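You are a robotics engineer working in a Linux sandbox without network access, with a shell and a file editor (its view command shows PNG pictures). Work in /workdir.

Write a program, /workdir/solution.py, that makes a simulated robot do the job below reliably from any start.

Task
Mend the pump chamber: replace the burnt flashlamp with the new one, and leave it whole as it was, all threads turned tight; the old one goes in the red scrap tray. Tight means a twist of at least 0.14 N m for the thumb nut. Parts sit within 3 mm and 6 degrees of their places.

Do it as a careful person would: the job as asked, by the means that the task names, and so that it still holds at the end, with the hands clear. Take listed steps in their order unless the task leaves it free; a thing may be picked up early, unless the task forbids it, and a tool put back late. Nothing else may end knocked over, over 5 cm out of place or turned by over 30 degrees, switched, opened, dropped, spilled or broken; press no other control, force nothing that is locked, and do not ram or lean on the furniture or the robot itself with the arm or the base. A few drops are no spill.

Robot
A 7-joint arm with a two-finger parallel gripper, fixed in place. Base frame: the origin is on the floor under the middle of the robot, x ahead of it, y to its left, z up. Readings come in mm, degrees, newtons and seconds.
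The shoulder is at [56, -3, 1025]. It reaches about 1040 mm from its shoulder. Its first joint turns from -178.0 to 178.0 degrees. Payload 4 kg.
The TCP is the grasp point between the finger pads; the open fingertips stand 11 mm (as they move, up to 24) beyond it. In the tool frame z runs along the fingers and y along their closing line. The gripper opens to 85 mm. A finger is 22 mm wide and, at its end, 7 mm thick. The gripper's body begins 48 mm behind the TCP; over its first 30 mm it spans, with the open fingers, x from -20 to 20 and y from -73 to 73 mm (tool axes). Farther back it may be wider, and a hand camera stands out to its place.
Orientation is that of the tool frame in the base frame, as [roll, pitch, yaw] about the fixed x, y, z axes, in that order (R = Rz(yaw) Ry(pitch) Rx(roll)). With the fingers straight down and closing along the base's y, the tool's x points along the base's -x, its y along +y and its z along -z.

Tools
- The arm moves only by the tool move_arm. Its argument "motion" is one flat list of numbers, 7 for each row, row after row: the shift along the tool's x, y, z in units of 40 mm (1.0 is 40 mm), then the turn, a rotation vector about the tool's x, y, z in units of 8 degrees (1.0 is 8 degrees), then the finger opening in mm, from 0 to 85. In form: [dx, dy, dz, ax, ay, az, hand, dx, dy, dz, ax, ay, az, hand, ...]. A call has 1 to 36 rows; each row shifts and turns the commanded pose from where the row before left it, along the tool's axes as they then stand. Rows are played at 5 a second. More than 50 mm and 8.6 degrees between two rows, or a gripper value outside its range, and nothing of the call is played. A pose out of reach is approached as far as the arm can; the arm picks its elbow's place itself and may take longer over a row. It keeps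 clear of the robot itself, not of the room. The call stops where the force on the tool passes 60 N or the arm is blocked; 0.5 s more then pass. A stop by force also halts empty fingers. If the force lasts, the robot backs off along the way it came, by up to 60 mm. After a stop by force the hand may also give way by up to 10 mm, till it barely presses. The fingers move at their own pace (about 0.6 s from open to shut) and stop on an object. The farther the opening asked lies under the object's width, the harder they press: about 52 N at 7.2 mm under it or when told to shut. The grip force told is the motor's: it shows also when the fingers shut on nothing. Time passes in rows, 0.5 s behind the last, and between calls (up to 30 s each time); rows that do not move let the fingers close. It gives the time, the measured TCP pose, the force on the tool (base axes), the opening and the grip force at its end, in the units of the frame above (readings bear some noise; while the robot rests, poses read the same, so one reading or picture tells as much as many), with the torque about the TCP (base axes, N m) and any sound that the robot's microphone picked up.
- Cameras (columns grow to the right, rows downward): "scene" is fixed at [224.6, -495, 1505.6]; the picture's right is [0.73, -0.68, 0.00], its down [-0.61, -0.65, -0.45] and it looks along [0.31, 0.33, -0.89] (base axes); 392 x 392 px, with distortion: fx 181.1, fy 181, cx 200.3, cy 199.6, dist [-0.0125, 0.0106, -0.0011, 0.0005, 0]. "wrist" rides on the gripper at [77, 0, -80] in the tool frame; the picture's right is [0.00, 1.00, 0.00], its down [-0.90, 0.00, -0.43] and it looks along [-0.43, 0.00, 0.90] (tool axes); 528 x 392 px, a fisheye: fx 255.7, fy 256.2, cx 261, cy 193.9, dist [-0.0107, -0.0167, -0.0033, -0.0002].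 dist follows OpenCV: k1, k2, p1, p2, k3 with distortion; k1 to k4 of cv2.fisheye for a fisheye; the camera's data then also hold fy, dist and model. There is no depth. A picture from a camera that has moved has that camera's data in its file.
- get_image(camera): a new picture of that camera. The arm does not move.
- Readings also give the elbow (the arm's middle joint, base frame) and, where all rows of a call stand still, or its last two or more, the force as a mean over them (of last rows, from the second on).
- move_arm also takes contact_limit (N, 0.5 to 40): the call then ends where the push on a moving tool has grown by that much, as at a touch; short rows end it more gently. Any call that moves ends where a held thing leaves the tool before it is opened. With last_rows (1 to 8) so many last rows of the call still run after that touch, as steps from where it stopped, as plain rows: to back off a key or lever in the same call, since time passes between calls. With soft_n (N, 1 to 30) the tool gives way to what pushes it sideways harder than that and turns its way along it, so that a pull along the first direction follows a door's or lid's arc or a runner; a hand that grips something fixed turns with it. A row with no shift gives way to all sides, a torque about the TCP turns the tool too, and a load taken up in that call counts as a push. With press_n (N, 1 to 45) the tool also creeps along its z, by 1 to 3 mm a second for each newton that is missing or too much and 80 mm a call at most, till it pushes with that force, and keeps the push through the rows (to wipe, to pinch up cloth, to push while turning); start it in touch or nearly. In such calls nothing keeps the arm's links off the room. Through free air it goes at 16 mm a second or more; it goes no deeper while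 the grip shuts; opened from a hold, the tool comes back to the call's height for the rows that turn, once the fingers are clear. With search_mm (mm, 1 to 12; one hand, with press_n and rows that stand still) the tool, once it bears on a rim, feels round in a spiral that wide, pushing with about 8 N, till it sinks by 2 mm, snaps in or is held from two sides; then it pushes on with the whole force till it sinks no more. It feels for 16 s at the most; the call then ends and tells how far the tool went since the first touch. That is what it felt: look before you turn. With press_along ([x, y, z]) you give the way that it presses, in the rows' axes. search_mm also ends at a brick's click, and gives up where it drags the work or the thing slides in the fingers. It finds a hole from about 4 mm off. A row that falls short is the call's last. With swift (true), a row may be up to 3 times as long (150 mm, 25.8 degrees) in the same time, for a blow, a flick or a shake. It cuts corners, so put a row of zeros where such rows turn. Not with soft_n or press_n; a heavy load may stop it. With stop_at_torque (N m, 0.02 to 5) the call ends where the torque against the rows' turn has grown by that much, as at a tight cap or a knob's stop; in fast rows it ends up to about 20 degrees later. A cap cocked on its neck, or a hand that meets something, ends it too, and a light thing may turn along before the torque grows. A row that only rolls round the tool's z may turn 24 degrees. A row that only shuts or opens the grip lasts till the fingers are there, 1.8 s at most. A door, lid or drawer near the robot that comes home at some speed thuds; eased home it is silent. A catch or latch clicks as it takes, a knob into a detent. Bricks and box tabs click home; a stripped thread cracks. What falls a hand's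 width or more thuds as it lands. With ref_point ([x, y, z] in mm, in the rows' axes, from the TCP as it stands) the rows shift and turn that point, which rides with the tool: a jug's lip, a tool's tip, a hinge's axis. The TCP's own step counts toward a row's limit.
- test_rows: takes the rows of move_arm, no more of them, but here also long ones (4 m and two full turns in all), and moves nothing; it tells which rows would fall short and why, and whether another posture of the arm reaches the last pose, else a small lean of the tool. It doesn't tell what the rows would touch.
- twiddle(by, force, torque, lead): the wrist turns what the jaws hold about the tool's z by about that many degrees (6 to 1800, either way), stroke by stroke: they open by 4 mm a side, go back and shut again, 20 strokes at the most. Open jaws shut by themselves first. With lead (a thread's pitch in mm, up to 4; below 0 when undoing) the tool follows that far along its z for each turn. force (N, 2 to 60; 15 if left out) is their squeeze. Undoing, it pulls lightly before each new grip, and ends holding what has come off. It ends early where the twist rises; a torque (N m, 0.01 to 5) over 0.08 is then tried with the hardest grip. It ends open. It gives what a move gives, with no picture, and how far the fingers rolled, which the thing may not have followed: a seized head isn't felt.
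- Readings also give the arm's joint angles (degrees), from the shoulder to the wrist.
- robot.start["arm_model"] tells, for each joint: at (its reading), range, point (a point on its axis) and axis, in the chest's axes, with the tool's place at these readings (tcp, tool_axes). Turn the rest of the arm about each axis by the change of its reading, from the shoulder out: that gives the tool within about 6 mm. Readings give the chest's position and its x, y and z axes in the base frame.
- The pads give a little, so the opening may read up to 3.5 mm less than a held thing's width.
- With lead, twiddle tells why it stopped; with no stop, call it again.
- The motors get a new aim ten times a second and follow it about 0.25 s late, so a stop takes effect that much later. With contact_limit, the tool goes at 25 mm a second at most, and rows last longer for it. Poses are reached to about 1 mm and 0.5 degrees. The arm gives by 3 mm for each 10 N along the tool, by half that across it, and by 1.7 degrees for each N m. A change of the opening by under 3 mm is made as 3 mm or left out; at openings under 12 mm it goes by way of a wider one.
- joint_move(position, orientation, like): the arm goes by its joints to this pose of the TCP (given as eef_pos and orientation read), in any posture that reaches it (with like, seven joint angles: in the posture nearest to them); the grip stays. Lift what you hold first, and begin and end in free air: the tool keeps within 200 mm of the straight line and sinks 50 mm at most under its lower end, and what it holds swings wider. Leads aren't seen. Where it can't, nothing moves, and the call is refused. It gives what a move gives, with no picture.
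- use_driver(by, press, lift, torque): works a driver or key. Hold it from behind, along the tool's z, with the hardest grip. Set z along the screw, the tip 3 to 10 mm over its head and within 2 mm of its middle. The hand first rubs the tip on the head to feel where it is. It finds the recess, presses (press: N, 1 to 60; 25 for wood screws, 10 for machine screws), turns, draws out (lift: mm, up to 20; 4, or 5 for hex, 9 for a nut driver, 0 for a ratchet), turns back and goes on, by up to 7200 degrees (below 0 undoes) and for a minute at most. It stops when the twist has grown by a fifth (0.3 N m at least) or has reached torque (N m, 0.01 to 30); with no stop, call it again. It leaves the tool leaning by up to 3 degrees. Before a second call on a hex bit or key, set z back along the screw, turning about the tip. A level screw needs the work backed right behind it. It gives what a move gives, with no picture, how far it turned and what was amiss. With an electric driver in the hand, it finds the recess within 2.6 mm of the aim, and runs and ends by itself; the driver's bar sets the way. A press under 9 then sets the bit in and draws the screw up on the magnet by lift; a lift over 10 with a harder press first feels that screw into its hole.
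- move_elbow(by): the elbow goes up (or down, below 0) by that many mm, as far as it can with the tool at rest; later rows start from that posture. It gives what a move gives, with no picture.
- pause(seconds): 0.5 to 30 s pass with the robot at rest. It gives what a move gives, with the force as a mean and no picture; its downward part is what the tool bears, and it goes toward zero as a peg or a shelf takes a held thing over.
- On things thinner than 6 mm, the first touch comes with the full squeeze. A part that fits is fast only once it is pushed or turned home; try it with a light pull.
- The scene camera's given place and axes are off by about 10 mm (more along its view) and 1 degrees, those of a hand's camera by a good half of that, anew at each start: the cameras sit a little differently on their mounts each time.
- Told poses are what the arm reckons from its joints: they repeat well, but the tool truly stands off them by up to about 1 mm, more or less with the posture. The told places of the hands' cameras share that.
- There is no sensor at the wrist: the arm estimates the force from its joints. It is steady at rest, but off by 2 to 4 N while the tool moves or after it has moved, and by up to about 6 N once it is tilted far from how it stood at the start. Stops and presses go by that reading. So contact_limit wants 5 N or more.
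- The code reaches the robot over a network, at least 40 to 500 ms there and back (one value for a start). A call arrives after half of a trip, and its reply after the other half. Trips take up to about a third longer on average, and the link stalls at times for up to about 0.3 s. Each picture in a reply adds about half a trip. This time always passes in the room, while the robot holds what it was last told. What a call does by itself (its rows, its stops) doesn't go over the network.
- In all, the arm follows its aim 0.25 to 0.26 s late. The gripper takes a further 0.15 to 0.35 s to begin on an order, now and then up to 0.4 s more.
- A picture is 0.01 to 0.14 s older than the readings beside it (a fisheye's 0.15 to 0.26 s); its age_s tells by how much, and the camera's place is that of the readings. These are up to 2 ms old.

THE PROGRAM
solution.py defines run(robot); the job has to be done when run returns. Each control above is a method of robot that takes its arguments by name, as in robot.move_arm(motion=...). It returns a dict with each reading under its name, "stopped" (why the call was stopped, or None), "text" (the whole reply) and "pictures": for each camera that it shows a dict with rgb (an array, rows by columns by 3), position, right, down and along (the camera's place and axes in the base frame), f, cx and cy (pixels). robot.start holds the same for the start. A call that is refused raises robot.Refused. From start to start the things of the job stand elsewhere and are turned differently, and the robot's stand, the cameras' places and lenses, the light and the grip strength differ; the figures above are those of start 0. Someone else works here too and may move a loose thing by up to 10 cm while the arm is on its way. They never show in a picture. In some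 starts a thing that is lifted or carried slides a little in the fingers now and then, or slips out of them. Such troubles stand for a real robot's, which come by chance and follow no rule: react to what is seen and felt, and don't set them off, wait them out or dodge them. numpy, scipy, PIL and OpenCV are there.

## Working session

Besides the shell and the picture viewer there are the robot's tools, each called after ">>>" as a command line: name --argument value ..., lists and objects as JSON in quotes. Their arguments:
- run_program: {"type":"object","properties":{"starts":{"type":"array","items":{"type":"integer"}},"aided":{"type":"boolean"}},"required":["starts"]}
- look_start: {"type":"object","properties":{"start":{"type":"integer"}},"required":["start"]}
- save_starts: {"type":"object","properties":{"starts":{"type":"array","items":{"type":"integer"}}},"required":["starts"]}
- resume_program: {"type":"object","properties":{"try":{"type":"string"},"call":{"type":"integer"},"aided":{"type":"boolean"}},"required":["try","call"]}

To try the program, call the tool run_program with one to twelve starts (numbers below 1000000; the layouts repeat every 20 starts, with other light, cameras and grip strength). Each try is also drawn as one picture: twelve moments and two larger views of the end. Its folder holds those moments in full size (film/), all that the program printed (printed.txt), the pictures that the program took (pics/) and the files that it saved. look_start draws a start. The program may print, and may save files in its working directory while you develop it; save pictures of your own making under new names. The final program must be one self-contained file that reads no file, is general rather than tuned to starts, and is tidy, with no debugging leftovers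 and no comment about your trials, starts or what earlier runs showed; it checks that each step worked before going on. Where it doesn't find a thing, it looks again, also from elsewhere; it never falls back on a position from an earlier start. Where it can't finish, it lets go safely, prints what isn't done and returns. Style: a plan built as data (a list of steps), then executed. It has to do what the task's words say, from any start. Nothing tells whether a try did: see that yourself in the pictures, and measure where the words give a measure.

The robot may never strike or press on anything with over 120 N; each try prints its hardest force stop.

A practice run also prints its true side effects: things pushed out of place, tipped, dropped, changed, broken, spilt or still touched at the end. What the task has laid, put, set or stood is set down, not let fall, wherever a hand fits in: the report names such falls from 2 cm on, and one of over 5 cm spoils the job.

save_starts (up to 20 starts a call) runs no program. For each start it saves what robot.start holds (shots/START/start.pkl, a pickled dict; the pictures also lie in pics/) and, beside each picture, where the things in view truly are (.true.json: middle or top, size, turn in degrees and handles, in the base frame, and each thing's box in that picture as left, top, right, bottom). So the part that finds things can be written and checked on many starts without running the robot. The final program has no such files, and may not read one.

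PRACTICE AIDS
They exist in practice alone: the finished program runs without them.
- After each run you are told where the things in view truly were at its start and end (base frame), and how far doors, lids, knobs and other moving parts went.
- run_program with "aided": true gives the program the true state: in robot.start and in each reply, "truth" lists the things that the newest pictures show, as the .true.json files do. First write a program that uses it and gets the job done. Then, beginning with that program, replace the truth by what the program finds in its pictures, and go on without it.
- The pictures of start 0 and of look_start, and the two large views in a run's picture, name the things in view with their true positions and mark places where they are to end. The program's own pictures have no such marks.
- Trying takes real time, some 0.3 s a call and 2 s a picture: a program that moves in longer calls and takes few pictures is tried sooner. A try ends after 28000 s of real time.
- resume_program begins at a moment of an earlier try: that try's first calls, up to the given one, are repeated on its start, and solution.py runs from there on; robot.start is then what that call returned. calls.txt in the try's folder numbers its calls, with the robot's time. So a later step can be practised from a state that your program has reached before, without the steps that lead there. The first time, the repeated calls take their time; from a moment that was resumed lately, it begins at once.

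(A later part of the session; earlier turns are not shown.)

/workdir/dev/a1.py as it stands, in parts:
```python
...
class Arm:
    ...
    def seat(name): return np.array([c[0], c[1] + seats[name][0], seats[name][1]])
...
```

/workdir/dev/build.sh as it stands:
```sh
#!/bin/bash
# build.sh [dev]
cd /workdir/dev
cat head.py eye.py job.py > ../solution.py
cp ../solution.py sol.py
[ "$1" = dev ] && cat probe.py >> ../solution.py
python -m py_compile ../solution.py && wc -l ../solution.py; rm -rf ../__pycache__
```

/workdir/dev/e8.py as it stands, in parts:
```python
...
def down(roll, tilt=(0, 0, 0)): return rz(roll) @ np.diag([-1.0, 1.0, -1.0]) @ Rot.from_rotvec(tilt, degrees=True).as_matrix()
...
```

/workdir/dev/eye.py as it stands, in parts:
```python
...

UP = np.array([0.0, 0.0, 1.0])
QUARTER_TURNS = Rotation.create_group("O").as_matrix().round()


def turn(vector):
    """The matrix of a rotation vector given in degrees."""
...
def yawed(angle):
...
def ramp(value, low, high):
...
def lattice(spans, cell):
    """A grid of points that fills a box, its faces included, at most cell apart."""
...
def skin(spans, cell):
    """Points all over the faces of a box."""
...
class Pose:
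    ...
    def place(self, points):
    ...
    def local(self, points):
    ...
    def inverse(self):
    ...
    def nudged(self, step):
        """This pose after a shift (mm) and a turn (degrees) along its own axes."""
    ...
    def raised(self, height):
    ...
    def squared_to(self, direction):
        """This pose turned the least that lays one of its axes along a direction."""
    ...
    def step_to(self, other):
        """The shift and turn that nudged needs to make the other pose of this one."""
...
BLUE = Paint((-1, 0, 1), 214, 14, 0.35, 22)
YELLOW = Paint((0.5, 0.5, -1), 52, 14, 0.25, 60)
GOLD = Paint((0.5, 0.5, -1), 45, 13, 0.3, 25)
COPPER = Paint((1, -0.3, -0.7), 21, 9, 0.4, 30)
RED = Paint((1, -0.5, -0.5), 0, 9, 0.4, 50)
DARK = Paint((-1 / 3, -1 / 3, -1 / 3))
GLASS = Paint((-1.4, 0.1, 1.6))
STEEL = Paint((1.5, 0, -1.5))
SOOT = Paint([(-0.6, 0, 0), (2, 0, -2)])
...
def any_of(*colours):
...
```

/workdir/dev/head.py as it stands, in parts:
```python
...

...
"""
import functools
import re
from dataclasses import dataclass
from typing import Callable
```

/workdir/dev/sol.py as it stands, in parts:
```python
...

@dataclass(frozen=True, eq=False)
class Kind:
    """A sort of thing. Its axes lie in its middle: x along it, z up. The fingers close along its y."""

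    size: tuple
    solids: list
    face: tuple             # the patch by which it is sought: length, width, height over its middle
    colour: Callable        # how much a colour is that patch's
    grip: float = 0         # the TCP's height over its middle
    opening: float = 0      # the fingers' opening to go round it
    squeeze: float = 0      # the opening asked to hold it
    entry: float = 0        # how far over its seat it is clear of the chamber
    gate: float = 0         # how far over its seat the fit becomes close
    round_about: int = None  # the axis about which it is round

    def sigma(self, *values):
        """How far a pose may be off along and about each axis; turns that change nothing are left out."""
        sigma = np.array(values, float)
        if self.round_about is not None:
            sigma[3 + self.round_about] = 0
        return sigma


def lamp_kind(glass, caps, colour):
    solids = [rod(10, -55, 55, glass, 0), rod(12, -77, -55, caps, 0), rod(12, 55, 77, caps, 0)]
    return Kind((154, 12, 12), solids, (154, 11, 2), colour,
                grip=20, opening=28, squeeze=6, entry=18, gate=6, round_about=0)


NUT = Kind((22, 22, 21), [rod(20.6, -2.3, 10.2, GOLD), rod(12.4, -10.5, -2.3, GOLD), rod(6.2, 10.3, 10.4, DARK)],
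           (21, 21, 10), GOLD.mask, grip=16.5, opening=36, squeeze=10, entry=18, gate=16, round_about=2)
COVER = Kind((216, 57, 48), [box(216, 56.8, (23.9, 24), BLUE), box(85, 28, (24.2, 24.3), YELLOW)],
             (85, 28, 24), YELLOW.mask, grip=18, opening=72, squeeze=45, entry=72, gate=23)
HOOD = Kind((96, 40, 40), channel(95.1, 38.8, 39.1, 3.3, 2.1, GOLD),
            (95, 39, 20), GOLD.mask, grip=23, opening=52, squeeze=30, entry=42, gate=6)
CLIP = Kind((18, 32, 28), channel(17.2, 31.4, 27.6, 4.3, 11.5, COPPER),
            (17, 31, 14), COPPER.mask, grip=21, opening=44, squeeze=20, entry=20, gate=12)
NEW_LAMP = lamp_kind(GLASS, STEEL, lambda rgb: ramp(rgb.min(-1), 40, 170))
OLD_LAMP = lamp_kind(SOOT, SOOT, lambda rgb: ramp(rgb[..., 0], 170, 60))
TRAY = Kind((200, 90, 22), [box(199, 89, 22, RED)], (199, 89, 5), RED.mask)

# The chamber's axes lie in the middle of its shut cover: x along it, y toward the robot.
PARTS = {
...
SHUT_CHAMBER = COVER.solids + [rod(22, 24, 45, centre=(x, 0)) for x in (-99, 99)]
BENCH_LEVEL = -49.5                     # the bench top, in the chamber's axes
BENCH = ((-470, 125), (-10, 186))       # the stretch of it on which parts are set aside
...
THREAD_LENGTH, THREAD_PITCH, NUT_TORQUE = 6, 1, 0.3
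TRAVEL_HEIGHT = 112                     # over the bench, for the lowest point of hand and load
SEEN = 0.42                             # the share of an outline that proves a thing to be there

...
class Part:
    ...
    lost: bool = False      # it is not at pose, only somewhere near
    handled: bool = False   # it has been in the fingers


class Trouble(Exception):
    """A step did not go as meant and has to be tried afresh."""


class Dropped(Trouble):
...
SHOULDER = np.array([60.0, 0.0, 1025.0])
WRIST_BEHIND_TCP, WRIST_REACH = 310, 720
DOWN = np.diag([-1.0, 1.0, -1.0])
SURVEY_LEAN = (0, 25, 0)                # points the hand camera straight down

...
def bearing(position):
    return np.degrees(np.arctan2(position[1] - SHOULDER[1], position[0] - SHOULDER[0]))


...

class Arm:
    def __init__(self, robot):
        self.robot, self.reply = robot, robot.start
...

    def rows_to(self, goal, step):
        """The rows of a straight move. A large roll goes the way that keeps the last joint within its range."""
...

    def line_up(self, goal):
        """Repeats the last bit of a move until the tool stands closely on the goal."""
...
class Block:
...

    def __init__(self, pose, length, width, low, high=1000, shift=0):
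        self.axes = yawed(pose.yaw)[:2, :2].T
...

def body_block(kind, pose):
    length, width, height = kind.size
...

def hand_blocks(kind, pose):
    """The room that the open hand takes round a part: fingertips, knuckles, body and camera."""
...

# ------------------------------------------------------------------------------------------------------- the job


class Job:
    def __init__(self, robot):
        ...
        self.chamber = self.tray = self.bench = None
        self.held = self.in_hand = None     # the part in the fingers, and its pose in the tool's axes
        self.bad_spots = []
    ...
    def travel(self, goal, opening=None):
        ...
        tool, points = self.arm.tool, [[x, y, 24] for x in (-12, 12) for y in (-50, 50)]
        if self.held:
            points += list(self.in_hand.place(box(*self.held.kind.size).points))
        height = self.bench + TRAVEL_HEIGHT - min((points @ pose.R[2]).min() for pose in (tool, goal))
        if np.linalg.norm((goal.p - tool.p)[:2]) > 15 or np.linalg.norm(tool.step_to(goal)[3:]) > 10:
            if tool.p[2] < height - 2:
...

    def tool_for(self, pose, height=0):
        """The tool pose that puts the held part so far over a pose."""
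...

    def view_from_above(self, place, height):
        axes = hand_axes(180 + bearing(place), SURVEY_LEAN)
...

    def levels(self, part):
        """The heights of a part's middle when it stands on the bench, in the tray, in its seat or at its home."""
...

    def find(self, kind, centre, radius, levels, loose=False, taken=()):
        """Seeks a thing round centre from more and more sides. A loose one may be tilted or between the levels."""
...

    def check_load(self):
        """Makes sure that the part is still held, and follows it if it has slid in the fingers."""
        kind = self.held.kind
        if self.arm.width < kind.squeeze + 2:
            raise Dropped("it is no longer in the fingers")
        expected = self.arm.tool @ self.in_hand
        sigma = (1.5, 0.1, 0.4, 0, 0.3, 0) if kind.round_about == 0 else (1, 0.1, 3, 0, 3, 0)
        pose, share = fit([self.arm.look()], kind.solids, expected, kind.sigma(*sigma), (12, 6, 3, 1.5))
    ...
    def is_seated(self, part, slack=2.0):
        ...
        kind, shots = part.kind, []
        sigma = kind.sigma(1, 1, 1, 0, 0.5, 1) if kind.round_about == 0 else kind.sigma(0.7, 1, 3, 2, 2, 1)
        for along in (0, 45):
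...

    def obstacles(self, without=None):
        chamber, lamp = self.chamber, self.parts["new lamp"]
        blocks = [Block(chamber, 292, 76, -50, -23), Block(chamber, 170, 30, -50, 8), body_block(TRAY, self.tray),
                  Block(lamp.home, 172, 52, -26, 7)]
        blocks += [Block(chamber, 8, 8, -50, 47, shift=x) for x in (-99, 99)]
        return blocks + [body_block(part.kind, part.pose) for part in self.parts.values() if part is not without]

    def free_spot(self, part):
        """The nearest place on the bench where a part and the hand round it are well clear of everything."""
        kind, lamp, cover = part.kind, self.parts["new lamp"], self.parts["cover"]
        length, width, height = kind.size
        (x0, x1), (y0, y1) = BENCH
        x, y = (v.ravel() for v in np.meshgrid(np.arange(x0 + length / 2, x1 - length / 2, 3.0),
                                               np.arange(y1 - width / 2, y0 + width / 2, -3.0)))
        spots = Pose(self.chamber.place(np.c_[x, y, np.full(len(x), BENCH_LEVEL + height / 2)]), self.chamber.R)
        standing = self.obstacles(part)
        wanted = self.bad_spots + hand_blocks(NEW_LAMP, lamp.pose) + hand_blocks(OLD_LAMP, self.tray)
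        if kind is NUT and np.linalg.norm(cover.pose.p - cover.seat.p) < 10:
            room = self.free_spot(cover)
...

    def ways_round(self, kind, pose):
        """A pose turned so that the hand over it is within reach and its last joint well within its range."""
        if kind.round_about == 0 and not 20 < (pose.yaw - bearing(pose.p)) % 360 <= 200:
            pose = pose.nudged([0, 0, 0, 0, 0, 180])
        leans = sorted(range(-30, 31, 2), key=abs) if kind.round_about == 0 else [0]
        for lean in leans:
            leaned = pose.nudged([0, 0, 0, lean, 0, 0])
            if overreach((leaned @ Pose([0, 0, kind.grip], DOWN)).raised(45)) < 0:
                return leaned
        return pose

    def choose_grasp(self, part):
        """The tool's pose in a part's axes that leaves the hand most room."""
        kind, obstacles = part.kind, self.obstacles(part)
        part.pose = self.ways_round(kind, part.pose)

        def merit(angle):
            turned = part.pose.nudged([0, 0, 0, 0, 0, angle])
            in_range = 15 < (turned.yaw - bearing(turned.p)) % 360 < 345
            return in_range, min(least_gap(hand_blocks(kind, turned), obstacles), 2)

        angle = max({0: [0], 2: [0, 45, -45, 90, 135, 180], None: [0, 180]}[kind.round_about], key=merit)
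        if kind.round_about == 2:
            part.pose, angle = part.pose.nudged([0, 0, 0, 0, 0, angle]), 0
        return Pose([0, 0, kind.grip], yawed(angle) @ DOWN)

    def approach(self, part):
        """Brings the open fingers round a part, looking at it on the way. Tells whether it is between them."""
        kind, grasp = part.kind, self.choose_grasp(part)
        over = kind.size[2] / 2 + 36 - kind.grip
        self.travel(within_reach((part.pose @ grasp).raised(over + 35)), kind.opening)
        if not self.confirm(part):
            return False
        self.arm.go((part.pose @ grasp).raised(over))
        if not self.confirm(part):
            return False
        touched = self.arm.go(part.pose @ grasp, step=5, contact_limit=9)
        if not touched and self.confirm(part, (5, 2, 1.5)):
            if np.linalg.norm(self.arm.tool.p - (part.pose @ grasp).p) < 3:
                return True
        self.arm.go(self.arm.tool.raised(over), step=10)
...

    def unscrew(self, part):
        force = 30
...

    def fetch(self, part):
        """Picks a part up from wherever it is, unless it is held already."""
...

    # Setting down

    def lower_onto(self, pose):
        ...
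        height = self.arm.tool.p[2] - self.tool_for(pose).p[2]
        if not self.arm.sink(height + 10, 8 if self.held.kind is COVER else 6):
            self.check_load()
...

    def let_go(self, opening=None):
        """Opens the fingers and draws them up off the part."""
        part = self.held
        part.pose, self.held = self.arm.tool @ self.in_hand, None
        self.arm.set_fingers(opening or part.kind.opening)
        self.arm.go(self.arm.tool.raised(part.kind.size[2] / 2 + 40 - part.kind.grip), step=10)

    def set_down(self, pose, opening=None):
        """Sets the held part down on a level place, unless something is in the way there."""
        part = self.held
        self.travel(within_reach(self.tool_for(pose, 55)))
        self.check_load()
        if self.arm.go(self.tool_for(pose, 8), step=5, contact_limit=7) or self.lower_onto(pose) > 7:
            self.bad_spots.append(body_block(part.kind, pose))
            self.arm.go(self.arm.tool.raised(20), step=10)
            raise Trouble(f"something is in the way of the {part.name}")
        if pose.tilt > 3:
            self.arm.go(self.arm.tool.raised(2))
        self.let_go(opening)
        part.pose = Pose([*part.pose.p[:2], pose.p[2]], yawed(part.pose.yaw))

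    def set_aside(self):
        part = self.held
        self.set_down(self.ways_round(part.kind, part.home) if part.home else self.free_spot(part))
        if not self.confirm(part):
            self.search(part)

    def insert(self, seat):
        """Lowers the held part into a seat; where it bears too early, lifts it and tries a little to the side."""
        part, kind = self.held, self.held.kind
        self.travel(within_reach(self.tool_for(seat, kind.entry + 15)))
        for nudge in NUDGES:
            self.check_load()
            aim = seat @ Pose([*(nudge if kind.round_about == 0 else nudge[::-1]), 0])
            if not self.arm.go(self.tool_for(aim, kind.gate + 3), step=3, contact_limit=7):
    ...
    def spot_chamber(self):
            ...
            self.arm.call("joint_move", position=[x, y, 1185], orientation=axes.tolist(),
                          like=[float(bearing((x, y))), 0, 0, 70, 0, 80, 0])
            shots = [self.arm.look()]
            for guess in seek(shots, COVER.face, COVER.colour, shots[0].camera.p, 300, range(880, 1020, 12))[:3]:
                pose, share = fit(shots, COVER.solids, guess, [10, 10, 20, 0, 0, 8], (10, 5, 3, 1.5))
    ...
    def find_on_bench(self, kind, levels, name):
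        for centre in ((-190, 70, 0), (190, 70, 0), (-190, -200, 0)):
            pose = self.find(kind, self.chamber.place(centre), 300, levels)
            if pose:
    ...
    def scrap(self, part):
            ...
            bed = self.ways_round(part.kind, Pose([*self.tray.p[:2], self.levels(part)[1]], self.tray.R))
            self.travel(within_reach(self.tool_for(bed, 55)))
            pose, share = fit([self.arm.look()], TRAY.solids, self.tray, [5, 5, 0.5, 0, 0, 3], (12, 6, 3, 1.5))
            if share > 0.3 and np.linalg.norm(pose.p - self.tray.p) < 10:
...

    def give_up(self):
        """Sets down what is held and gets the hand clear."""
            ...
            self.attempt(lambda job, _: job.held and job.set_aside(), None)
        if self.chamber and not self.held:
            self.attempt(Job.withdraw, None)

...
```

```bash
cd /workdir/dev; sed -i '3s/.*/from scipy import ndimage\nfrom scipy.spatial import ConvexHull\nfrom scipy.spatial.transform import Rotation/' eye.py
python - <<'E'
s=open('job_v1.py').read()
def rep(a,b):
    global s
    assert s.count(a)==1,(s.count(a),a)
    s=s.replace(a,b)
def between(a,b,new):
    global s
    i=s.index(a); j=s.index(b,i)
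    s=s[:i]+new+s[j:]

between('@dataclass(frozen=True, eq=False)\nclass Kind','# The chamber\'s axes lie','''@dataclass(frozen=True, eq=False)
class Grasp:
    """A way to hold a part."""

    pose: Pose              # the tool, in the part's axes
    width: float            # the part's width between the fingers
    opening: float          # the fingers' opening to go round it
    squeeze: float          # the opening asked to hold it
    depth: float            # how far the hand has to back off to be clear of it
    plain: bool = False     # the grasp from above by which the part is taken out and put in


@dataclass(frozen=True, eq=False)
class Kind:
    """A sort of thing. Its axes lie in its middle: x along it, z up. The fingers close along its y."""

    size: tuple
    solids: list
    colour: Callable        # how much a colour is its own
    grip: float = 0         # the TCP's height over its middle
    opening: float = 0
    squeeze: float = 0
    entry: float = 0        # how far over its seat it is clear of the chamber
    gate: float = 0         # how far over its seat the fit becomes close
    carry: float = 0        # how far over the bench it is kept while it is carried, beyond the usual gap
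    waist: float = 0        # how far along its z it is held when it has fallen over
    fallen: list = None     # its solids when it has fallen over, if it needs others then
    round_about: int = None  # the axis about which it is round

    def sigma(self, *values):
        """How far a pose may be off along and about each axis; turns that change nothing are left out."""
        sigma = np.array(values, float)
        if self.round_about is not None:
            sigma[3 + self.round_about] = 0
        return sigma

    def level_sigma(self, pose, shift, angle):
        """The same for a thing that can only have slid and turned on what bears it."""
        upward = pose.R[2] ** 2
        return self.sigma(*(shift + (0.3 - shift) * upward), *(angle * upward.round(2)))

    def alike(self, pose, other):
        """Whether the thing looks about the same in two poses."""
        along, _, up = (pose.R * other.R).sum(0)
        return np.linalg.norm(pose.p - other.p) < 8 and up > 0.95 and (self.round_about == 2 or abs(along) > 0.97)

    def laid_flat(self, pose, level):
        """A pose tipped onto the nearest face and set on a level."""
        axes = pose.squared_to(UP).R
        return Pose([*pose.p[:2], level + np.abs(axes[2]) @ self.size / 2], axes)

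    def plain_grasp(self, angle=0):
        return Grasp(Pose([0, 0, self.grip], yawed(angle) @ DOWN), self.size[1], self.opening, self.squeeze,
                     self.size[2] / 2 + 36 - self.grip, plain=True)


def lamp_kind(glass, caps, colour):
    solids = [rod(10, -55, 55, glass, 0), rod(12, -77, -55, caps, 0), rod(12, 55, 77, caps, 0)]
    return Kind((154, 12, 12), solids, colour,
                grip=20, opening=28, squeeze=6, entry=18, gate=6, carry=20, round_about=0)


LABEL = box(85, 28, (24.2, 24.3), YELLOW)
NUT = Kind((22, 22, 21), [rod(20.6, -2.3, 10.2, GOLD), rod(12.4, -10.5, -2.3, GOLD), rod(6.2, 10.3, 10.4, DARK),
                          rod(6.2, -10.7, -10.6, DARK)], any_of(GOLD.mask, glare),
           grip=16.5, opening=36, squeeze=10, entry=18, gate=16, waist=3, round_about=2)
COVER = Kind((216, 57, 48), [box(216, 56.8, (23.9, 24), BLUE), LABEL], any_of(BLUE.mask, YELLOW.mask),
             grip=18, opening=72, squeeze=45, entry=72, gate=23, fallen=[box(216, 56.8, 48, BLUE), LABEL])
HOOD = Kind((96, 40, 40), channel(95.1, 38.8, 39.1, 3.3, 2.1, GOLD), any_of(GOLD.mask, glare),
            grip=23, opening=52, squeeze=30, entry=42, gate=6)
CLIP = Kind((18, 32, 28), channel(17.2, 31.4, 27.6, 4.3, 11.5, COPPER), any_of(COPPER.mask, glare),
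            grip=21, opening=44, squeeze=20, entry=20, gate=12)
NEW_LAMP = lamp_kind(GLASS, STEEL, lambda rgb: ramp(rgb.min(-1), 40, 170))
OLD_LAMP = lamp_kind(SOOT, SOOT, sooty)
TRAY = Kind((200, 90, 22), [box(199, 89, 22, RED)], RED.mask)
LAMPS = (NEW_LAMP, OLD_LAMP)

''')
rep('''TRAVEL_HEIGHT = 112                     # over the bench, for the lowest point of hand and load
''','''TRAVEL_HEIGHT = 112                     # over the bench, for the lowest point of the empty hand
TRAVEL_GAP = 10                         # between hand or load and what they pass over
''')
rep('''BENCH_LEVEL = -49.5 ''','''FIXTURES = [                            # what stands fast or is to be left alone: x, y, length, width, top
    (0, 0, 292, 76, -23), (0, 0, 170, 30, 8), (99, 0, 8, 8, 47), (-99, 0, 8, 8, 47),    # base, holders, studs
    (-180, -110, 16, 16, 56), (-20, -165, 180, 160, 2), (-250, -350, 900, 400, 56),     # post, glasses, optics
]
BENCH_LEVEL = -49.5 ''')
rep('''    handled: bool = False   # it has been in the fingers
''','''    handled: bool = False   # it has been in the fingers
    knocks: int = 0         # how often the fingers have met something on their way round it, where it lies now

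    @property
    def in_chamber(self):
        return np.linalg.norm((self.pose.p - self.seat.p)[:2]) < 10 and self.pose.tilt < 15
''')
rep('''WRIST_BEHIND_TCP, WRIST_REACH = 310, 720
DOWN = np.diag([-1.0, 1.0, -1.0])
''','''UPPER_ARM, FOREARM, WRIST_BEHIND_TCP, WRIST_REACH = 420, 314, 310, 720
''')
rep('''    return np.degrees(np.arctan2(position[1] - SHOULDER[1], position[0] - SHOULDER[0]))
''','''    x, y, _ = np.moveaxis(position - SHOULDER, -1, 0)
    return np.degrees(np.arctan2(y, x))
''')
rep('''class Arm:
''','''def comes_easily(tool):
    """Whether the arm takes a leaning tool pose with its elbow up and no joint near its end."""
    wrist = tool.p - WRIST_BEHIND_TCP * tool.R[:, 2] - SHOULDER
    span, heading = np.linalg.norm(wrist, axis=-1), bearing(wrist + SHOULDER)
    sag = np.arccos(np.clip((FOREARM ** 2 + span ** 2 - UPPER_ARM ** 2) / (2 * FOREARM * span), -1, 1))
    pitch, toward = np.arcsin(wrist[..., 2] / span) - sag, np.radians(heading)
    forearm = np.stack([np.cos(pitch) * np.cos(toward), np.cos(pitch) * np.sin(toward), np.sin(pitch)], -1)
    roll = (roll_and_lean(tool, 0)[0] - heading) % 360
    return (span > 330) & (overreach(tool.raised(45)) < 0) & (forearm @ tool.R[:, 2] > -0.25) & (abs(roll - 180) < 140)


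@functools.lru_cache
def hand_points(opening, sweep=0):
    """Points all over the fingers, knuckles, body, camera and wrist, as they come in along the tool by sweep."""
    half, tip = opening / 2, fingertip(opening - 16)
    pieces = [((-11, 11), (s * (half - 8), s * (half + 12)), (-14, tip), 8) for s in (-1, 1)]
    pieces += [((-20, 20), (-half - 33, half + 33), (-42, -14), 10), ((-24, 24), (-75, 75), (-85, -42), 12),
               ((25, 105), (-28, 28), (-105, -55), 12), ((-46, 46), (-46, 46), (-350, -85), 16)]
    return np.vstack([skin((x, y, (back - sweep * (back < -14), front)), cell) for x, y, (back, front), cell in pieces])


class Arm:
''')
between('    def rows_to(self, goal, step):','    def line_up(','''    def line_to(self, goal, step):
        """The poses along a straight move. A large roll goes the way that keeps the last joint within its range."""
        tool = self.tool
        start = roll_and_lean(tool, 180 + bearing(tool.p) + self.reply["joint angles"][6])
        end = roll_and_lean(goal, start[0])
        if abs(end[0] - start[0]) > 20:
            end = roll_and_lean(goal, 180 + bearing(goal.p))
        count = int(np.ceil(max(np.linalg.norm(goal.p - tool.p) / step, np.linalg.norm(end - start) / 8, 1)))
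        return [Pose(position, hand_axes(angles[0], angles[1:])) for position, angles in
                zip(np.linspace(tool.p, goal.p, count + 1), np.linspace(start, end, count + 1))]

    def follow(self, poses, **options):
        rows = [a.step_to(b) / [40, 40, 40, 8, 8, 8] for a, b in zip(poses, poses[1:])]
        return self.play(rows + [np.zeros(6)], **options)

    def is_at(self, goal):
        return np.linalg.norm(self.tool.p - goal.p) < 4

    def go(self, goal, step=35.0, **options):
        """Moves straight to a tool pose, by step mm a row. Tells whether a contact limit stopped it short."""
        for _ in range(3):
            if self.follow(self.line_to(goal, step), **options):
                return True
            if self.is_at(goal):
                return False
        raise Trouble("a place is out of reach")

''')
rep('''    def __init__(self, pose, length, width, low, high=1000, shift=0):''','''    def __init__(self, pose, length, width, low, high=1000.0, shift=0.0):''')
between('def body_block(kind, pose):','def hand_blocks','''class Relief:
    """A map of how high things stand on the bench, each widened by a margin."""

    CELL, CELLS = 2, 900

    def __init__(self, blocks, margin, centre, floor):
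        self.corner = centre[:2] - self.CELL * self.CELLS / 2
        self.heights = np.full((self.CELLS, self.CELLS), floor, np.float32)
        for block in sorted(blocks, key=lambda block: block.high):
            corners = block.centre + ([[1, 1], [1, -1], [-1, -1], [-1, 1]] * (block.half + margin)) @ block.axes
            cv2.fillConvexPoly(self.heights, self.cells(corners), float(max(block.high, floor)))

    def cells(self, points):
        return ((points[..., :2] - self.corner) / self.CELL + 0.5).astype(np.int32)

    def headroom(self, points):
        """How far a set of points (or each of many sets) could sink."""
        cells = self.cells(points).clip(0, self.CELLS - 1)
        return (points[..., 2] - self.heights[cells[..., 1], cells[..., 0]]).min(-1)


def body_block(kind, pose):
    """The upright box round a thing, however it lies."""
    x, y, _ = pose.R[:, np.abs(pose.R[2]).round(1).argmin()]
    level = Pose(pose.p, yawed(np.degrees(np.arctan2(y, x))))
    length, width, height = np.abs(level.R.T @ pose.R) @ kind.size
    return Block(level, length, width, -height / 2, height / 2)


def body_points(kind):
    return skin([(-extent / 2, extent / 2) for extent in kind.size], 10)


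''')
rep('''# ------------------------------------------------------------------------------------------------------- the job
''','''# ------------------------------------------------------------------------------------------ righting a fallen part


@functools.lru_cache
def all_grasps(kind):
    """The ways to hold a part across two of its faces that keep the rest of the hand off it."""
    size, grasps = np.array(kind.size), []
    holds = (0, size[0] / 2 - 20, 20 - size[0] / 2) if size[0] > 60 else (0,)
    for axis, side, angle, hold in itertools.product(np.flatnonzero(size < 60), (1, -1), range(0, 360, 15), holds):
        width, across = size[axis], side * np.eye(3)[axis]
        toward = turn(angle * across) @ np.roll(across, 1)
        middle = np.array([hold, 0, kind.waist]) * (across == 0)
        pose = Pose(middle - fingertip(width) * toward, np.column_stack([np.cross(across, toward), across, toward]))
        hand = hand_points(width + 16)
        clear = (np.abs(pose.place(hand[hand[:, 2] <= -14])) > size / 2).any(1).all()
        misses_walls = axis == 2 and abs(toward[1]) < 0.7
        if clear and not misses_walls:
            grasps.append(Grasp(pose, width, width + 16, width - 12, depth=46))
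    return grasps


class Righting:
    """The cheapest series of grasps and places on the bench by which a part comes to stand upright and free."""

    def __init__(self, part, blocks, chamber):
        kind, bench = part.kind, chamber.p[2] + BENCH_LEVEL
        self.part, self.grasps, self.bench = part, all_grasps(kind), bench
        self.tight, self.wide = [Relief(blocks, margin, chamber.p, bench) for margin in (2, 14)]
        spots = chamber.place(lattice([np.add(span, (25, -25)) for span in BENCH] + [(0, 0)], 35).reshape(-1, 3))
        self.places, efforts = [], []
        for yaw, quarter in itertools.product((0, 30, 60), QUARTER_TURNS):
            lying = kind.laid_flat(Pose(chamber.p, yawed(chamber.yaw + yaw) @ quarter), bench)
            places = Pose(np.c_[spots[:, :2], np.full(len(spots), lying.p[2])], lying.R)
            body = places.p[:, None] + body_points(kind) @ lying.R.T
            outside = np.abs(chamber.local(body)[..., :2] - np.mean(BENCH, 1)) > np.ptp(BENCH, axis=1) / 2 + 5
            unfit = outside.any((1, 2)) | (self.wide.headroom(body) < -1)
            self.places.append(places)
            efforts.append([self.effort(grasp, places) + np.where(unfit, np.inf, 0) for grasp in self.grasps])
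        self.efforts = np.array(efforts)    # by the way it lies, the grasp and the spot
        upright = np.array([places.tilt < 1 for places in self.places])
        from_above = np.array([grasp.pose.R[2, 2] < -0.99 and abs(grasp.pose.R[1, 1]) > 0.99
                               and abs(grasp.pose.p[0]) < 1 for grasp in self.grasps])
        self.to_go = np.where(upright[:, None], self.efforts[:, from_above].min(1), np.inf)
        for _ in range(4):
            self.after_grasp = (self.efforts + self.to_go[:, None]).min((0, 2))
            self.to_go = np.minimum(self.to_go, (self.efforts + self.after_grasp[:, None]).min(1))

    def effort(self, grasp, places):
        """How hard a grasp is to take or give up with the part in each of some places: by lean and lack of room."""
        tool = Pose(places.p + places.R @ grasp.pose.p, places.R @ grasp.pose.R)
        camera_rise, slant, downward = tool.R[2] * [1, 1, -1]
        lever = np.linalg.norm((places.R @ grasp.pose.place([0, 0, fingertip(grasp.width)]))[:2])
        if downward < -0.01 or camera_rise < -0.6 or abs(slant) > 0.72 or lever > 30:
            return np.full(len(tool.p), np.inf)
        hand = hand_points(grasp.opening, sweep=80) @ tool.R.T
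        hand = tool.p[:, None] + hand[hand[:, 2] < max(self.bench + TRAVEL_HEIGHT - tool.p[0, 2], 0)]
        crowding = np.maximum(0.5 - self.tight.headroom(hand), 0) + 0.04 * np.clip(4 - self.wide.headroom(hand), 0, 30)
        return np.where(comes_easily(tool), 1 + (1 - downward) + 2 * abs(slant) + crowding, np.inf)

    def first_grasp(self, rng):
        """The grasp to begin with; after knocks, others get a chance."""
        here = Pose([self.part.pose.p], self.part.pose.R)
        cost = np.array([self.effort(grasp, here)[0] for grasp in self.grasps]) + self.after_grasp
        if np.isinf(cost.min()):
            raise Trouble(f"the {self.part.name} lies where the hand cannot take it")
        return self.grasps[np.argmin(cost + self.part.knocks * rng.random(len(cost)))]

    def place_for(self, grasp):
        """Where and how to set down the part that is held by a grasp."""
        cost = self.efforts[:, self.grasps.index(grasp)] + self.to_go
        cost += [np.linalg.norm(places.p - self.part.pose.p, axis=1) / 500 for places in self.places]
        if np.isinf(cost.min()):
            raise Trouble(f"there is no room to turn the {self.part.name} over")
        way, spot = np.unravel_index(cost.argmin(), cost.shape)
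        return Pose(self.places[way].p[spot], self.places[way].R)


# ------------------------------------------------------------------------------------------------------- the job
''')
between('        self.held = self.in_hand = None ','    def tool_for(','''        self.held = self.grasp = None       # the part in the fingers, and how it was taken
        self.in_hand = None                 # its pose in the tool's axes
        self.bad_spots = []
        self.rng = np.random.default_rng(0)

    # Getting about

    def way_to(self, goal):
        """The poses of a move over everything that stands between. A load is kept low, so that it cannot fall far."""
        if self.held:
            points = np.vstack([hand_points(self.grasp.opening), self.in_hand.place(body_points(self.held.kind))])
            relief, way = self.relief(15, self.held, self.held.kind.carry), self.arm.line_to(goal, 15)
        else:
            points = np.vstack([hand_points(85), hand_points(20)])
            relief, way = self.relief(15, None, TRAVEL_HEIGHT - TRAVEL_GAP), self.arm.line_to(goal, 35)
        straight = np.array([pose.p[2] for pose in way])
        needed = straight - [relief.headroom(pose.place(points)) for pose in way] + TRAVEL_GAP
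        kept = [0, -1] if self.held else slice(None)
        needed[kept] = np.maximum(needed, straight)[kept]
        rows_apart = np.abs(np.subtract.outer(range(len(way)), range(len(way))))
        heights = (needed - 25 * np.maximum(rows_apart - 1, 0)).max(1)
        return [within_reach(pose.raised(rise)) for pose, rise in zip(way, heights - straight)]

    def cross_to(self, goal):
        """Brings the tool over a pose, as low as the way there allows."""
        for _ in range(3):
            way = self.way_to(goal)
            if not self.arm.is_at(way[0]):
                self.arm.go(way[0], step=15 if self.held else 35)
            self.arm.follow([self.arm.tool] + way[1:])
            if self.arm.is_at(way[-1]):
                return
        raise Trouble("a place is out of reach")

    def travel(self, goal, opening=None):
        """Takes the empty hand up, across and down to a pose; the fingers are set before the way down."""
        tool = self.arm.tool
        if np.linalg.norm((goal.p - tool.p)[:2]) > 15 or np.linalg.norm(tool.step_to(goal)[3:]) > 10:
            self.cross_to(goal)
        if opening is not None and opening != self.arm.opening:
            self.arm.set_fingers(opening)
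        if not self.arm.is_at(goal):
            self.arm.go(goal)

''')
between('    def view_from_above(self, place, height):','    def levels(','''    def look_from(self, tool):
        """Takes a picture from a tool pose, or from as much higher as there is room."""
        room = self.relief(25, self.held).headroom(within_reach(tool).place(hand_points(85)))
        tool = within_reach(tool.raised(max(20 - room, 0)))
        if self.held:
            self.cross_to(tool)
        else:
            self.travel(tool, 85)
        return self.arm.look()

    def view_from_above(self, place, height):
        distance = np.clip(np.hypot(*(place - SHOULDER)[:2]) - 60, 250, None)
        position = SHOULDER * [1, 1, 0] + yawed(bearing(place)) @ [distance, 0, self.bench + height]
        return self.look_from(Pose(position, hand_axes(180 + bearing(place), SURVEY_LEAN)))

    def survey(self, centre, radius):
        """Yields pictures of the bench round a place, each from another side."""
        for side in ((0.4, 0, 0), (-0.4, 0, 0), (0, 0.5, 0), (0, -0.5, 0), (-0.9, 0, 0), (0.9, 0, 0)):
            yield self.view_from_above(centre + radius * self.chamber.R @ side, 130 + 0.4 * radius)

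    def views_round(self, place):
        """Close pictures of a place from four sides."""
        rolls = [bearing(place) + roll for roll in (45, 135, 225, 315)]
        position = np.array([*place[:2], max(self.bench + 136, place[2] + 80)])
        return [self.look_from(Pose(position - 35 * yawed(roll)[:, 0], hand_axes(roll))) for roll in rolls]

''')
between('    def find(self, kind','    def check_load(','''    def find_level(self, kind, centre, radius, levels, loose=False):
        """Seeks a lamp or the tray round centre from more and more sides. A loose one may lie aslant."""
        length, width, height = kind.size
        sigma, shots = kind.sigma(8, 8, 8, 6, 6, 8) if loose else kind.sigma(8, 8, 0.5, 0, 0, 8), []
        for shot in self.survey(centre, radius):
            shots = shots[-1:] + [shot]
            if len(shots) > 1:
                guesses = seek(shots, (length, width, height / 5), kind.colour, centre, radius, levels)
                fits = [fit(shots, kind.solids, guess, sigma) for guess in guesses]
                pose, share = max(fits, key=lambda found: found[1], default=(None, 0))
                if share > SEEN + 0.05:
                    return pose
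        return None

    def guesses(self, part, shots, centre, radius):
        """Rough poses round centre at which the shots show a part's colour where no other part accounts for it."""
        kind, span = part.kind, radius + np.linalg.norm(part.kind.size) / 2
        grid = lattice([centre[0] + [-span, span], centre[1] + [-span, span],
                        (self.bench, self.bench + max(130, kind.size[0] + 15))],
                       np.clip(span / 35, 2, min(kind.size) / 4.5))
        filled = carve(shots, kind.colour, grid)
        for other in self.parts.values():
            if other is not part and other.kind not in LAMPS:
                filled[(np.abs(other.pose.local(grid)) < np.array(other.kind.size) / 2 + 3).all(-1)] = 0
        return tumble(grid, filled, kind.fallen or kind.solids, self.rng)

    def identify(self, part, shots, place):
        """The pose, any way up, in which close shots show a part near a place; None if they show it in none."""
        kind, solids, size = part.kind, part.kind.fallen or part.kind.solids, np.array(part.kind.size)
        corners, tried, found = np.vstack([solid.points for solid in solids]), [], []

        def weigh(guess):
            if not any(kind.alike(guess, other) for other in tried):
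                tried.append(guess)
                pose, share = fit(shots, solids, guess, kind.sigma(4, 4, 4, 10, 10, 10))
                sunk = pose.place(corners)[:, 2].min() < self.bench - 2.5
                found.append((evidence(shots, solids, pose) * (0.3 if sunk else 0.9), share, pose))
                flat = kind.laid_flat(pose, self.bench)
                pose, share = fit(shots, solids, flat, kind.level_sigma(flat, 4, 8), (6, 3, 1.5))
                found.append((evidence(shots, solids, pose), share, pose))

        for guess in [part.pose] + self.guesses(part, shots, place, 20):
            if len(tried) < 9:
                weigh(guess)
        best = max(found, key=lambda entry: entry[0])[2]
        for quarter in QUARTER_TURNS:
            if np.abs(np.abs(quarter) @ size - size).max() < 15:
                weigh(Pose(best.p, best.R @ quarter))
        score, share, pose = max(found, key=lambda entry: entry[0])
        others = [other for other in self.parts.values() if other is not part and other.kind is kind]
        mistaken = any(np.linalg.norm(pose.p - other.pose.p) < 12 for other in others)
        return pose if share > SEEN and score > 50 and not mistaken else None

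    def find_loose(self, part):
        """Seeks a part that may have fallen over, first where it was and then all over the bench."""
        centre = part.pose.p
        near = self.views_round(centre)
        for radius in (100, 300):
            shots, places = near if radius < 200 else list(itertools.islice(self.survey(centre, radius), 4)), []
            for guess in self.guesses(part, shots, centre, radius):
                if len(places) < 3 and all(np.linalg.norm(guess.p - p) > 15 + max(part.kind.size) / 2 for p in places):
                    places.append(guess.p)
                    close = near if np.linalg.norm((guess.p - centre)[:2]) < 30 else self.views_round(guess.p)
                    pose = self.identify(part, close, guess.p)
                    if pose:
                        return pose
        return None

    def search(self, part):
        """Finds a part anew that is not where or as it was."""
        kind, levels = part.kind, self.levels(part)
        if kind in LAMPS:
            heights = np.arange(levels[0], part.seat.p[2] + kind.entry + 8, 10)
            pose = (self.find_level(kind, part.pose.p, 140, heights, loose=True)
                    or self.find_level(kind, part.pose.p, 300, heights, loose=True))
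        else:
            pose = self.find_loose(part)
        if not pose:
            raise Trouble(f"the {part.name} is nowhere to be seen")
        if kind.round_about == 2:
            across = pose.local(pose.p + (np.cross(UP, pose.R[:, 2]) if 10 < pose.tilt < 170 else part.seat.R[:, 1]))
            pose = pose.nudged([0, 0, 0, 0, 0, np.degrees(np.arctan2(-across[0], across[1]))])
        elif pose.R[:, 0] @ part.seat.R[:, 0] < 0:
            pose = pose.nudged([0, 0, 0, 0, 0, 180])
        level = min(levels, key=lambda level: abs(level - pose.p[2]))
        if abs(level - pose.p[2]) < 3 and pose.tilt < 6:
            pose = Pose([*pose.p[:2], level], yawed(pose.yaw))
        part.pose, part.lost = pose, False

    def confirm(self, part, reaches=(8, 4, 2, 1.5)):
        """Takes a picture, tells whether the part is about where it is thought to be, and refines that place."""
        kind = part.kind
        solids = kind.fallen if kind.fallen and part.pose.tilt > 10 else kind.solids
        pose, share = fit([self.arm.look()], solids, part.pose, kind.level_sigma(part.pose, 4, 3), reaches)
        there = share > SEEN and np.linalg.norm(pose.p - part.pose.p) < 10
        if there:
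            part.pose = pose
        return there

''')
rep('''        if self.arm.width < kind.squeeze + 2:
            raise Dropped("it is no longer in the fingers")
        expected = self.arm.tool @ self.in_hand
        sigma = (1.5, 0.1, 0.4, 0, 0.3, 0) if kind.round_about == 0 else''','''        if self.arm.width < self.grasp.squeeze + 2:
            raise Dropped("it is no longer in the fingers")
        if not self.grasp.plain:
            return
        expected = self.arm.tool @ self.in_hand
        sigma = (1.5, 0.1, 0.4, 0, 0.3, 0) if kind in LAMPS else''')
rep("0.5, 1) if kind.round_about == 0 else","0.5, 1) if kind in LAMPS else")
between('    def obstacles(self','    def free_spot(','''    def obstacles(self, without=None):
        blocks = [Block(self.chamber @ Pose([x, y, 0]), length, width, BENCH_LEVEL, top)
                  for x, y, length, width, top in FIXTURES]
        rest = self.parts["new lamp"].home
        blocks += [body_block(TRAY, self.tray)] if self.tray else []
        blocks += [Block(rest, 172, 52, -26, 7)] if rest else []
        return blocks + [body_block(part.kind, part.pose) for part in self.parts.values() if part is not without]

    def relief(self, margin, without=None, floor=0):
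        return Relief(self.obstacles(without), margin, self.chamber.p, self.bench + floor)

    def righting(self, part):
        return Righting(part, self.obstacles(part) + self.bad_spots, self.chamber)

''')
rep("if kind is NUT and np.linalg.norm(cover.pose.p - cover.seat.p) < 10:","if kind is NUT and cover.in_chamber:")
between('    def ways_round(','    def unscrew(','''    def ways_round(self, kind, pose):
        """A lamp's pose turned so that the hand over it is within reach and its last joint well within its range."""
        if not 20 < (pose.yaw - bearing(pose.p)) % 360 <= 200:
            pose = pose.nudged([0, 0, 0, 0, 0, 180])
        for lean in sorted(range(-30, 31, 2), key=abs):
            leaned = pose.nudged([0, 0, 0, lean, 0, 0])
            if overreach((leaned @ kind.plain_grasp().pose).raised(45)) < 0:
                return leaned
        return pose

    def choose_grasp(self, part):
        """The plain grasp if the part stands upright with room for the hand, else the first of those that right it."""
        kind = part.kind
        if kind in LAMPS:
            part.pose = self.ways_round(kind, part.pose)
        if kind in LAMPS or part.in_chamber:
            return kind.plain_grasp()
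        if part.pose.tilt < 4 and part.knocks < 2:
            relief = self.relief(0, part)
            for angle in (0, 45, -45, 90, 135, 180) if kind is NUT else (0, 180):
                tool = part.pose @ kind.plain_grasp(angle).pose
                in_range = 15 < (part.pose.yaw + angle - bearing(tool.p)) % 360 < 345
                if in_range and relief.headroom(tool.place(hand_points(kind.opening))) > 0:
                    if kind is NUT:
                        part.pose, angle = part.pose.nudged([0, 0, 0, 0, 0, angle]), 0
                    return kind.plain_grasp(angle)
        return self.righting(part).first_grasp(self.rng)

    def approach(self, part, grasp):
        """Brings the open fingers round a part, looking at it on the way. Tells whether it is between them."""
        def backed_off(distance):
            return part.pose @ grasp.pose @ Pose([0, 0, -distance])

        self.travel(within_reach(backed_off(grasp.depth + 35)), grasp.opening)
        if not self.confirm(part):
            return False
        self.arm.go(backed_off(grasp.depth))
        if not self.confirm(part):
            return False
        touched = self.arm.go(backed_off(0), step=5, contact_limit=9)
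        if self.confirm(part, (5, 2, 1.5)) and np.linalg.norm(self.arm.tool.p - backed_off(0).p) < 3:
            return True
        part.knocks += touched
        self.arm.go(self.arm.tool @ Pose([0, 0, -grasp.depth]), step=10)
        return False

''')
between('    def fetch(self, part):','    # Setting down','''    def pick_up(self, part, grasp):
        """Shuts the fingers on the part that is between them, frees it and lifts it a little."""
        kind, in_chamber = part.kind, part.in_chamber
        if not part.handled and part.home:
            part.home = kind.laid_flat(part.pose, part.pose.p[2] - kind.size[2] / 2)
        elif not part.handled and np.linalg.norm(part.pose.p - part.seat.p) < 3:
            part.seat.p[:2] = part.pose.p[:2]       # the seat as the camera sees it from the gripping pose
        part.handled, part.knocks = True, 0
        if kind is NUT and in_chamber:
            self.unscrew(part)
            in_hand, sigma = grasp.pose.inverse(), (1, 0.5, 3, 0, 0, 0)
        else:
            self.arm.set_fingers(grasp.squeeze)
            in_hand = (self.arm.tool.inverse() @ part.pose).squared_to(np.array([0.0, 1.0, 0.0]))
            in_hand.p[1], sigma = 0, (1.5, 1, 0.2, 0, 0, 0.1)
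        if not max(grasp.width - 4, grasp.squeeze + 2) < self.arm.width < grasp.width + 2.5:
            self.arm.set_fingers(grasp.opening)
            self.arm.go(self.arm.tool @ Pose([0, 0, -grasp.depth]), step=10)
            part.lost, part.knocks = True, 1
            raise Trouble(f"the fingers did not close on the {part.name}")
        if grasp.plain:
            tool = self.arm.tool
            pose, share = fit([self.arm.look()], kind.solids, tool @ in_hand, kind.sigma(*sigma), (6, 3, 2, 1.5))
            in_hand = tool.inverse() @ pose if share > SEEN else in_hand
        self.held, self.grasp, self.in_hand = part, grasp, in_hand
        self.arm.go(self.arm.tool.raised(10 + in_chamber * kind.entry), step=6)

    def fetch(self, part):
        """Takes a part in the plain grasp, wherever it is and however it lies, unless it is so held already."""
        for _ in range(9):
            if self.held and not self.grasp.plain:
                self.set_aside()
            if self.held:
                return
            if part.lost:
                self.search(part)
            grasp = self.choose_grasp(part)
            if self.approach(part, grasp):
                self.pick_up(part, grasp)
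            else:
                part.lost = True
        raise Trouble(f"the fingers do not get round the {part.name}")

''')
rep("8 if self.held.kind is COVER else 6):","6 if self.grasp.plain and self.held.kind is not COVER else 8):")
between('    def let_go(self','    def insert(','''    def let_go(self, opening=None):
        """Opens the fingers and draws them back off the part."""
        self.held.pose, self.held = self.arm.tool @ self.in_hand, None
        self.arm.set_fingers(opening or self.grasp.opening)
        self.arm.go(self.arm.tool @ Pose([0, 0, -self.grasp.depth - 4]), step=10)

    def set_down(self, pose, opening=None):
        """Sets the held part down on a level place, unless something is in the way there."""
        part = self.held
        self.cross_to(self.tool_for(pose))
        self.check_load()
        if self.arm.go(self.tool_for(pose, 8), step=5, contact_limit=8) or self.lower_onto(pose) > 7:
            self.bad_spots.append(body_block(part.kind, pose))
            self.arm.go(self.arm.tool.raised(12), step=6)
            raise Trouble(f"something is in the way of the {part.name}")
        if part.kind in LAMPS and pose.tilt > 3:
            self.arm.go(self.arm.tool.raised(2))
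        self.let_go(opening)
        part.pose = Pose([*part.pose.p[:2], pose.p[2]], part.pose.squared_to(UP).R)

    def set_aside(self):
        """Sets the held part down out of the way; one that had fallen over, a step nearer to standing upright."""
        part = self.held
        if not self.grasp.plain:
            self.set_down(self.righting(part).place_for(self.grasp))
            part.lost = part.pose.p[2] < self.bench + 35    # seen afresh, unless it is too tall to look at from above
            return
        self.set_down(self.ways_round(part.kind, part.home) if part.home else self.free_spot(part))
        if not self.confirm(part):
            self.search(part)

''')
rep("        self.travel(within_reach(self.tool_for(seat, kind.entry + 15)))\n","        self.cross_to(self.tool_for(seat, kind.entry + 10))\n")
rep("(nudge if kind.round_about == 0 else nudge[::-1])","(nudge if kind in LAMPS else nudge[::-1])")
rep("like=[float(bearing((x, y))), 0, 0, 70, 0, 80, 0])","like=[float(bearing(np.array([x, y, 0]))), 0, 0, 70, 0, 80, 0])")
rep("seek(shots, COVER.face, COVER.colour, shots[0]","seek(shots, (85, 28, 24), YELLOW.mask, shots[0]")
rep("pose = self.find(kind, self.chamber.place(centre), 300, levels)","pose = self.find_level(kind, self.chamber.place(centre), 300, levels)")
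rep("            self.travel(within_reach(self.tool_for(bed, 55)))\n","            self.cross_to(self.tool_for(bed, 35))\n")
rep('''        if self.chamber and not self.held:
            self.attempt(Job.withdraw, None)''','''        if self.held:
            self.attempt(Job.put_down_here, None)
        if self.bench:
            self.attempt(Job.withdraw, None)''')
rep('''    def give_up(self):''','''    def put_down_here(self, _):
        if self.held:
            self.arm.sink(self.arm.tool.p[2] - self.bench, 8)
            self.let_go()

    def give_up(self):''')
open('job.py','w').write(s)
e=open('eye.py').read().replace('UP = np.array([0.0, 0.0, 1.0])\n','UP = np.array([0.0, 0.0, 1.0])\nDOWN = np.diag([-1.0, 1.0, -1.0])       # the tool\'s axes when it points straight down\n')
open('eye.py','w').write(e)
h=open('head.py').read().replace('import functools\n','import functools\nimport itertools\n'); open('head.py','w').write(h)
E
./build.sh; python -m pyflakes sol.py 2>&1 | head; awk 'length>120{print FILENAME": "FNR}' sol.py
```

```text
1454 ../solution.py
python3.13: No module named pyflakes
```

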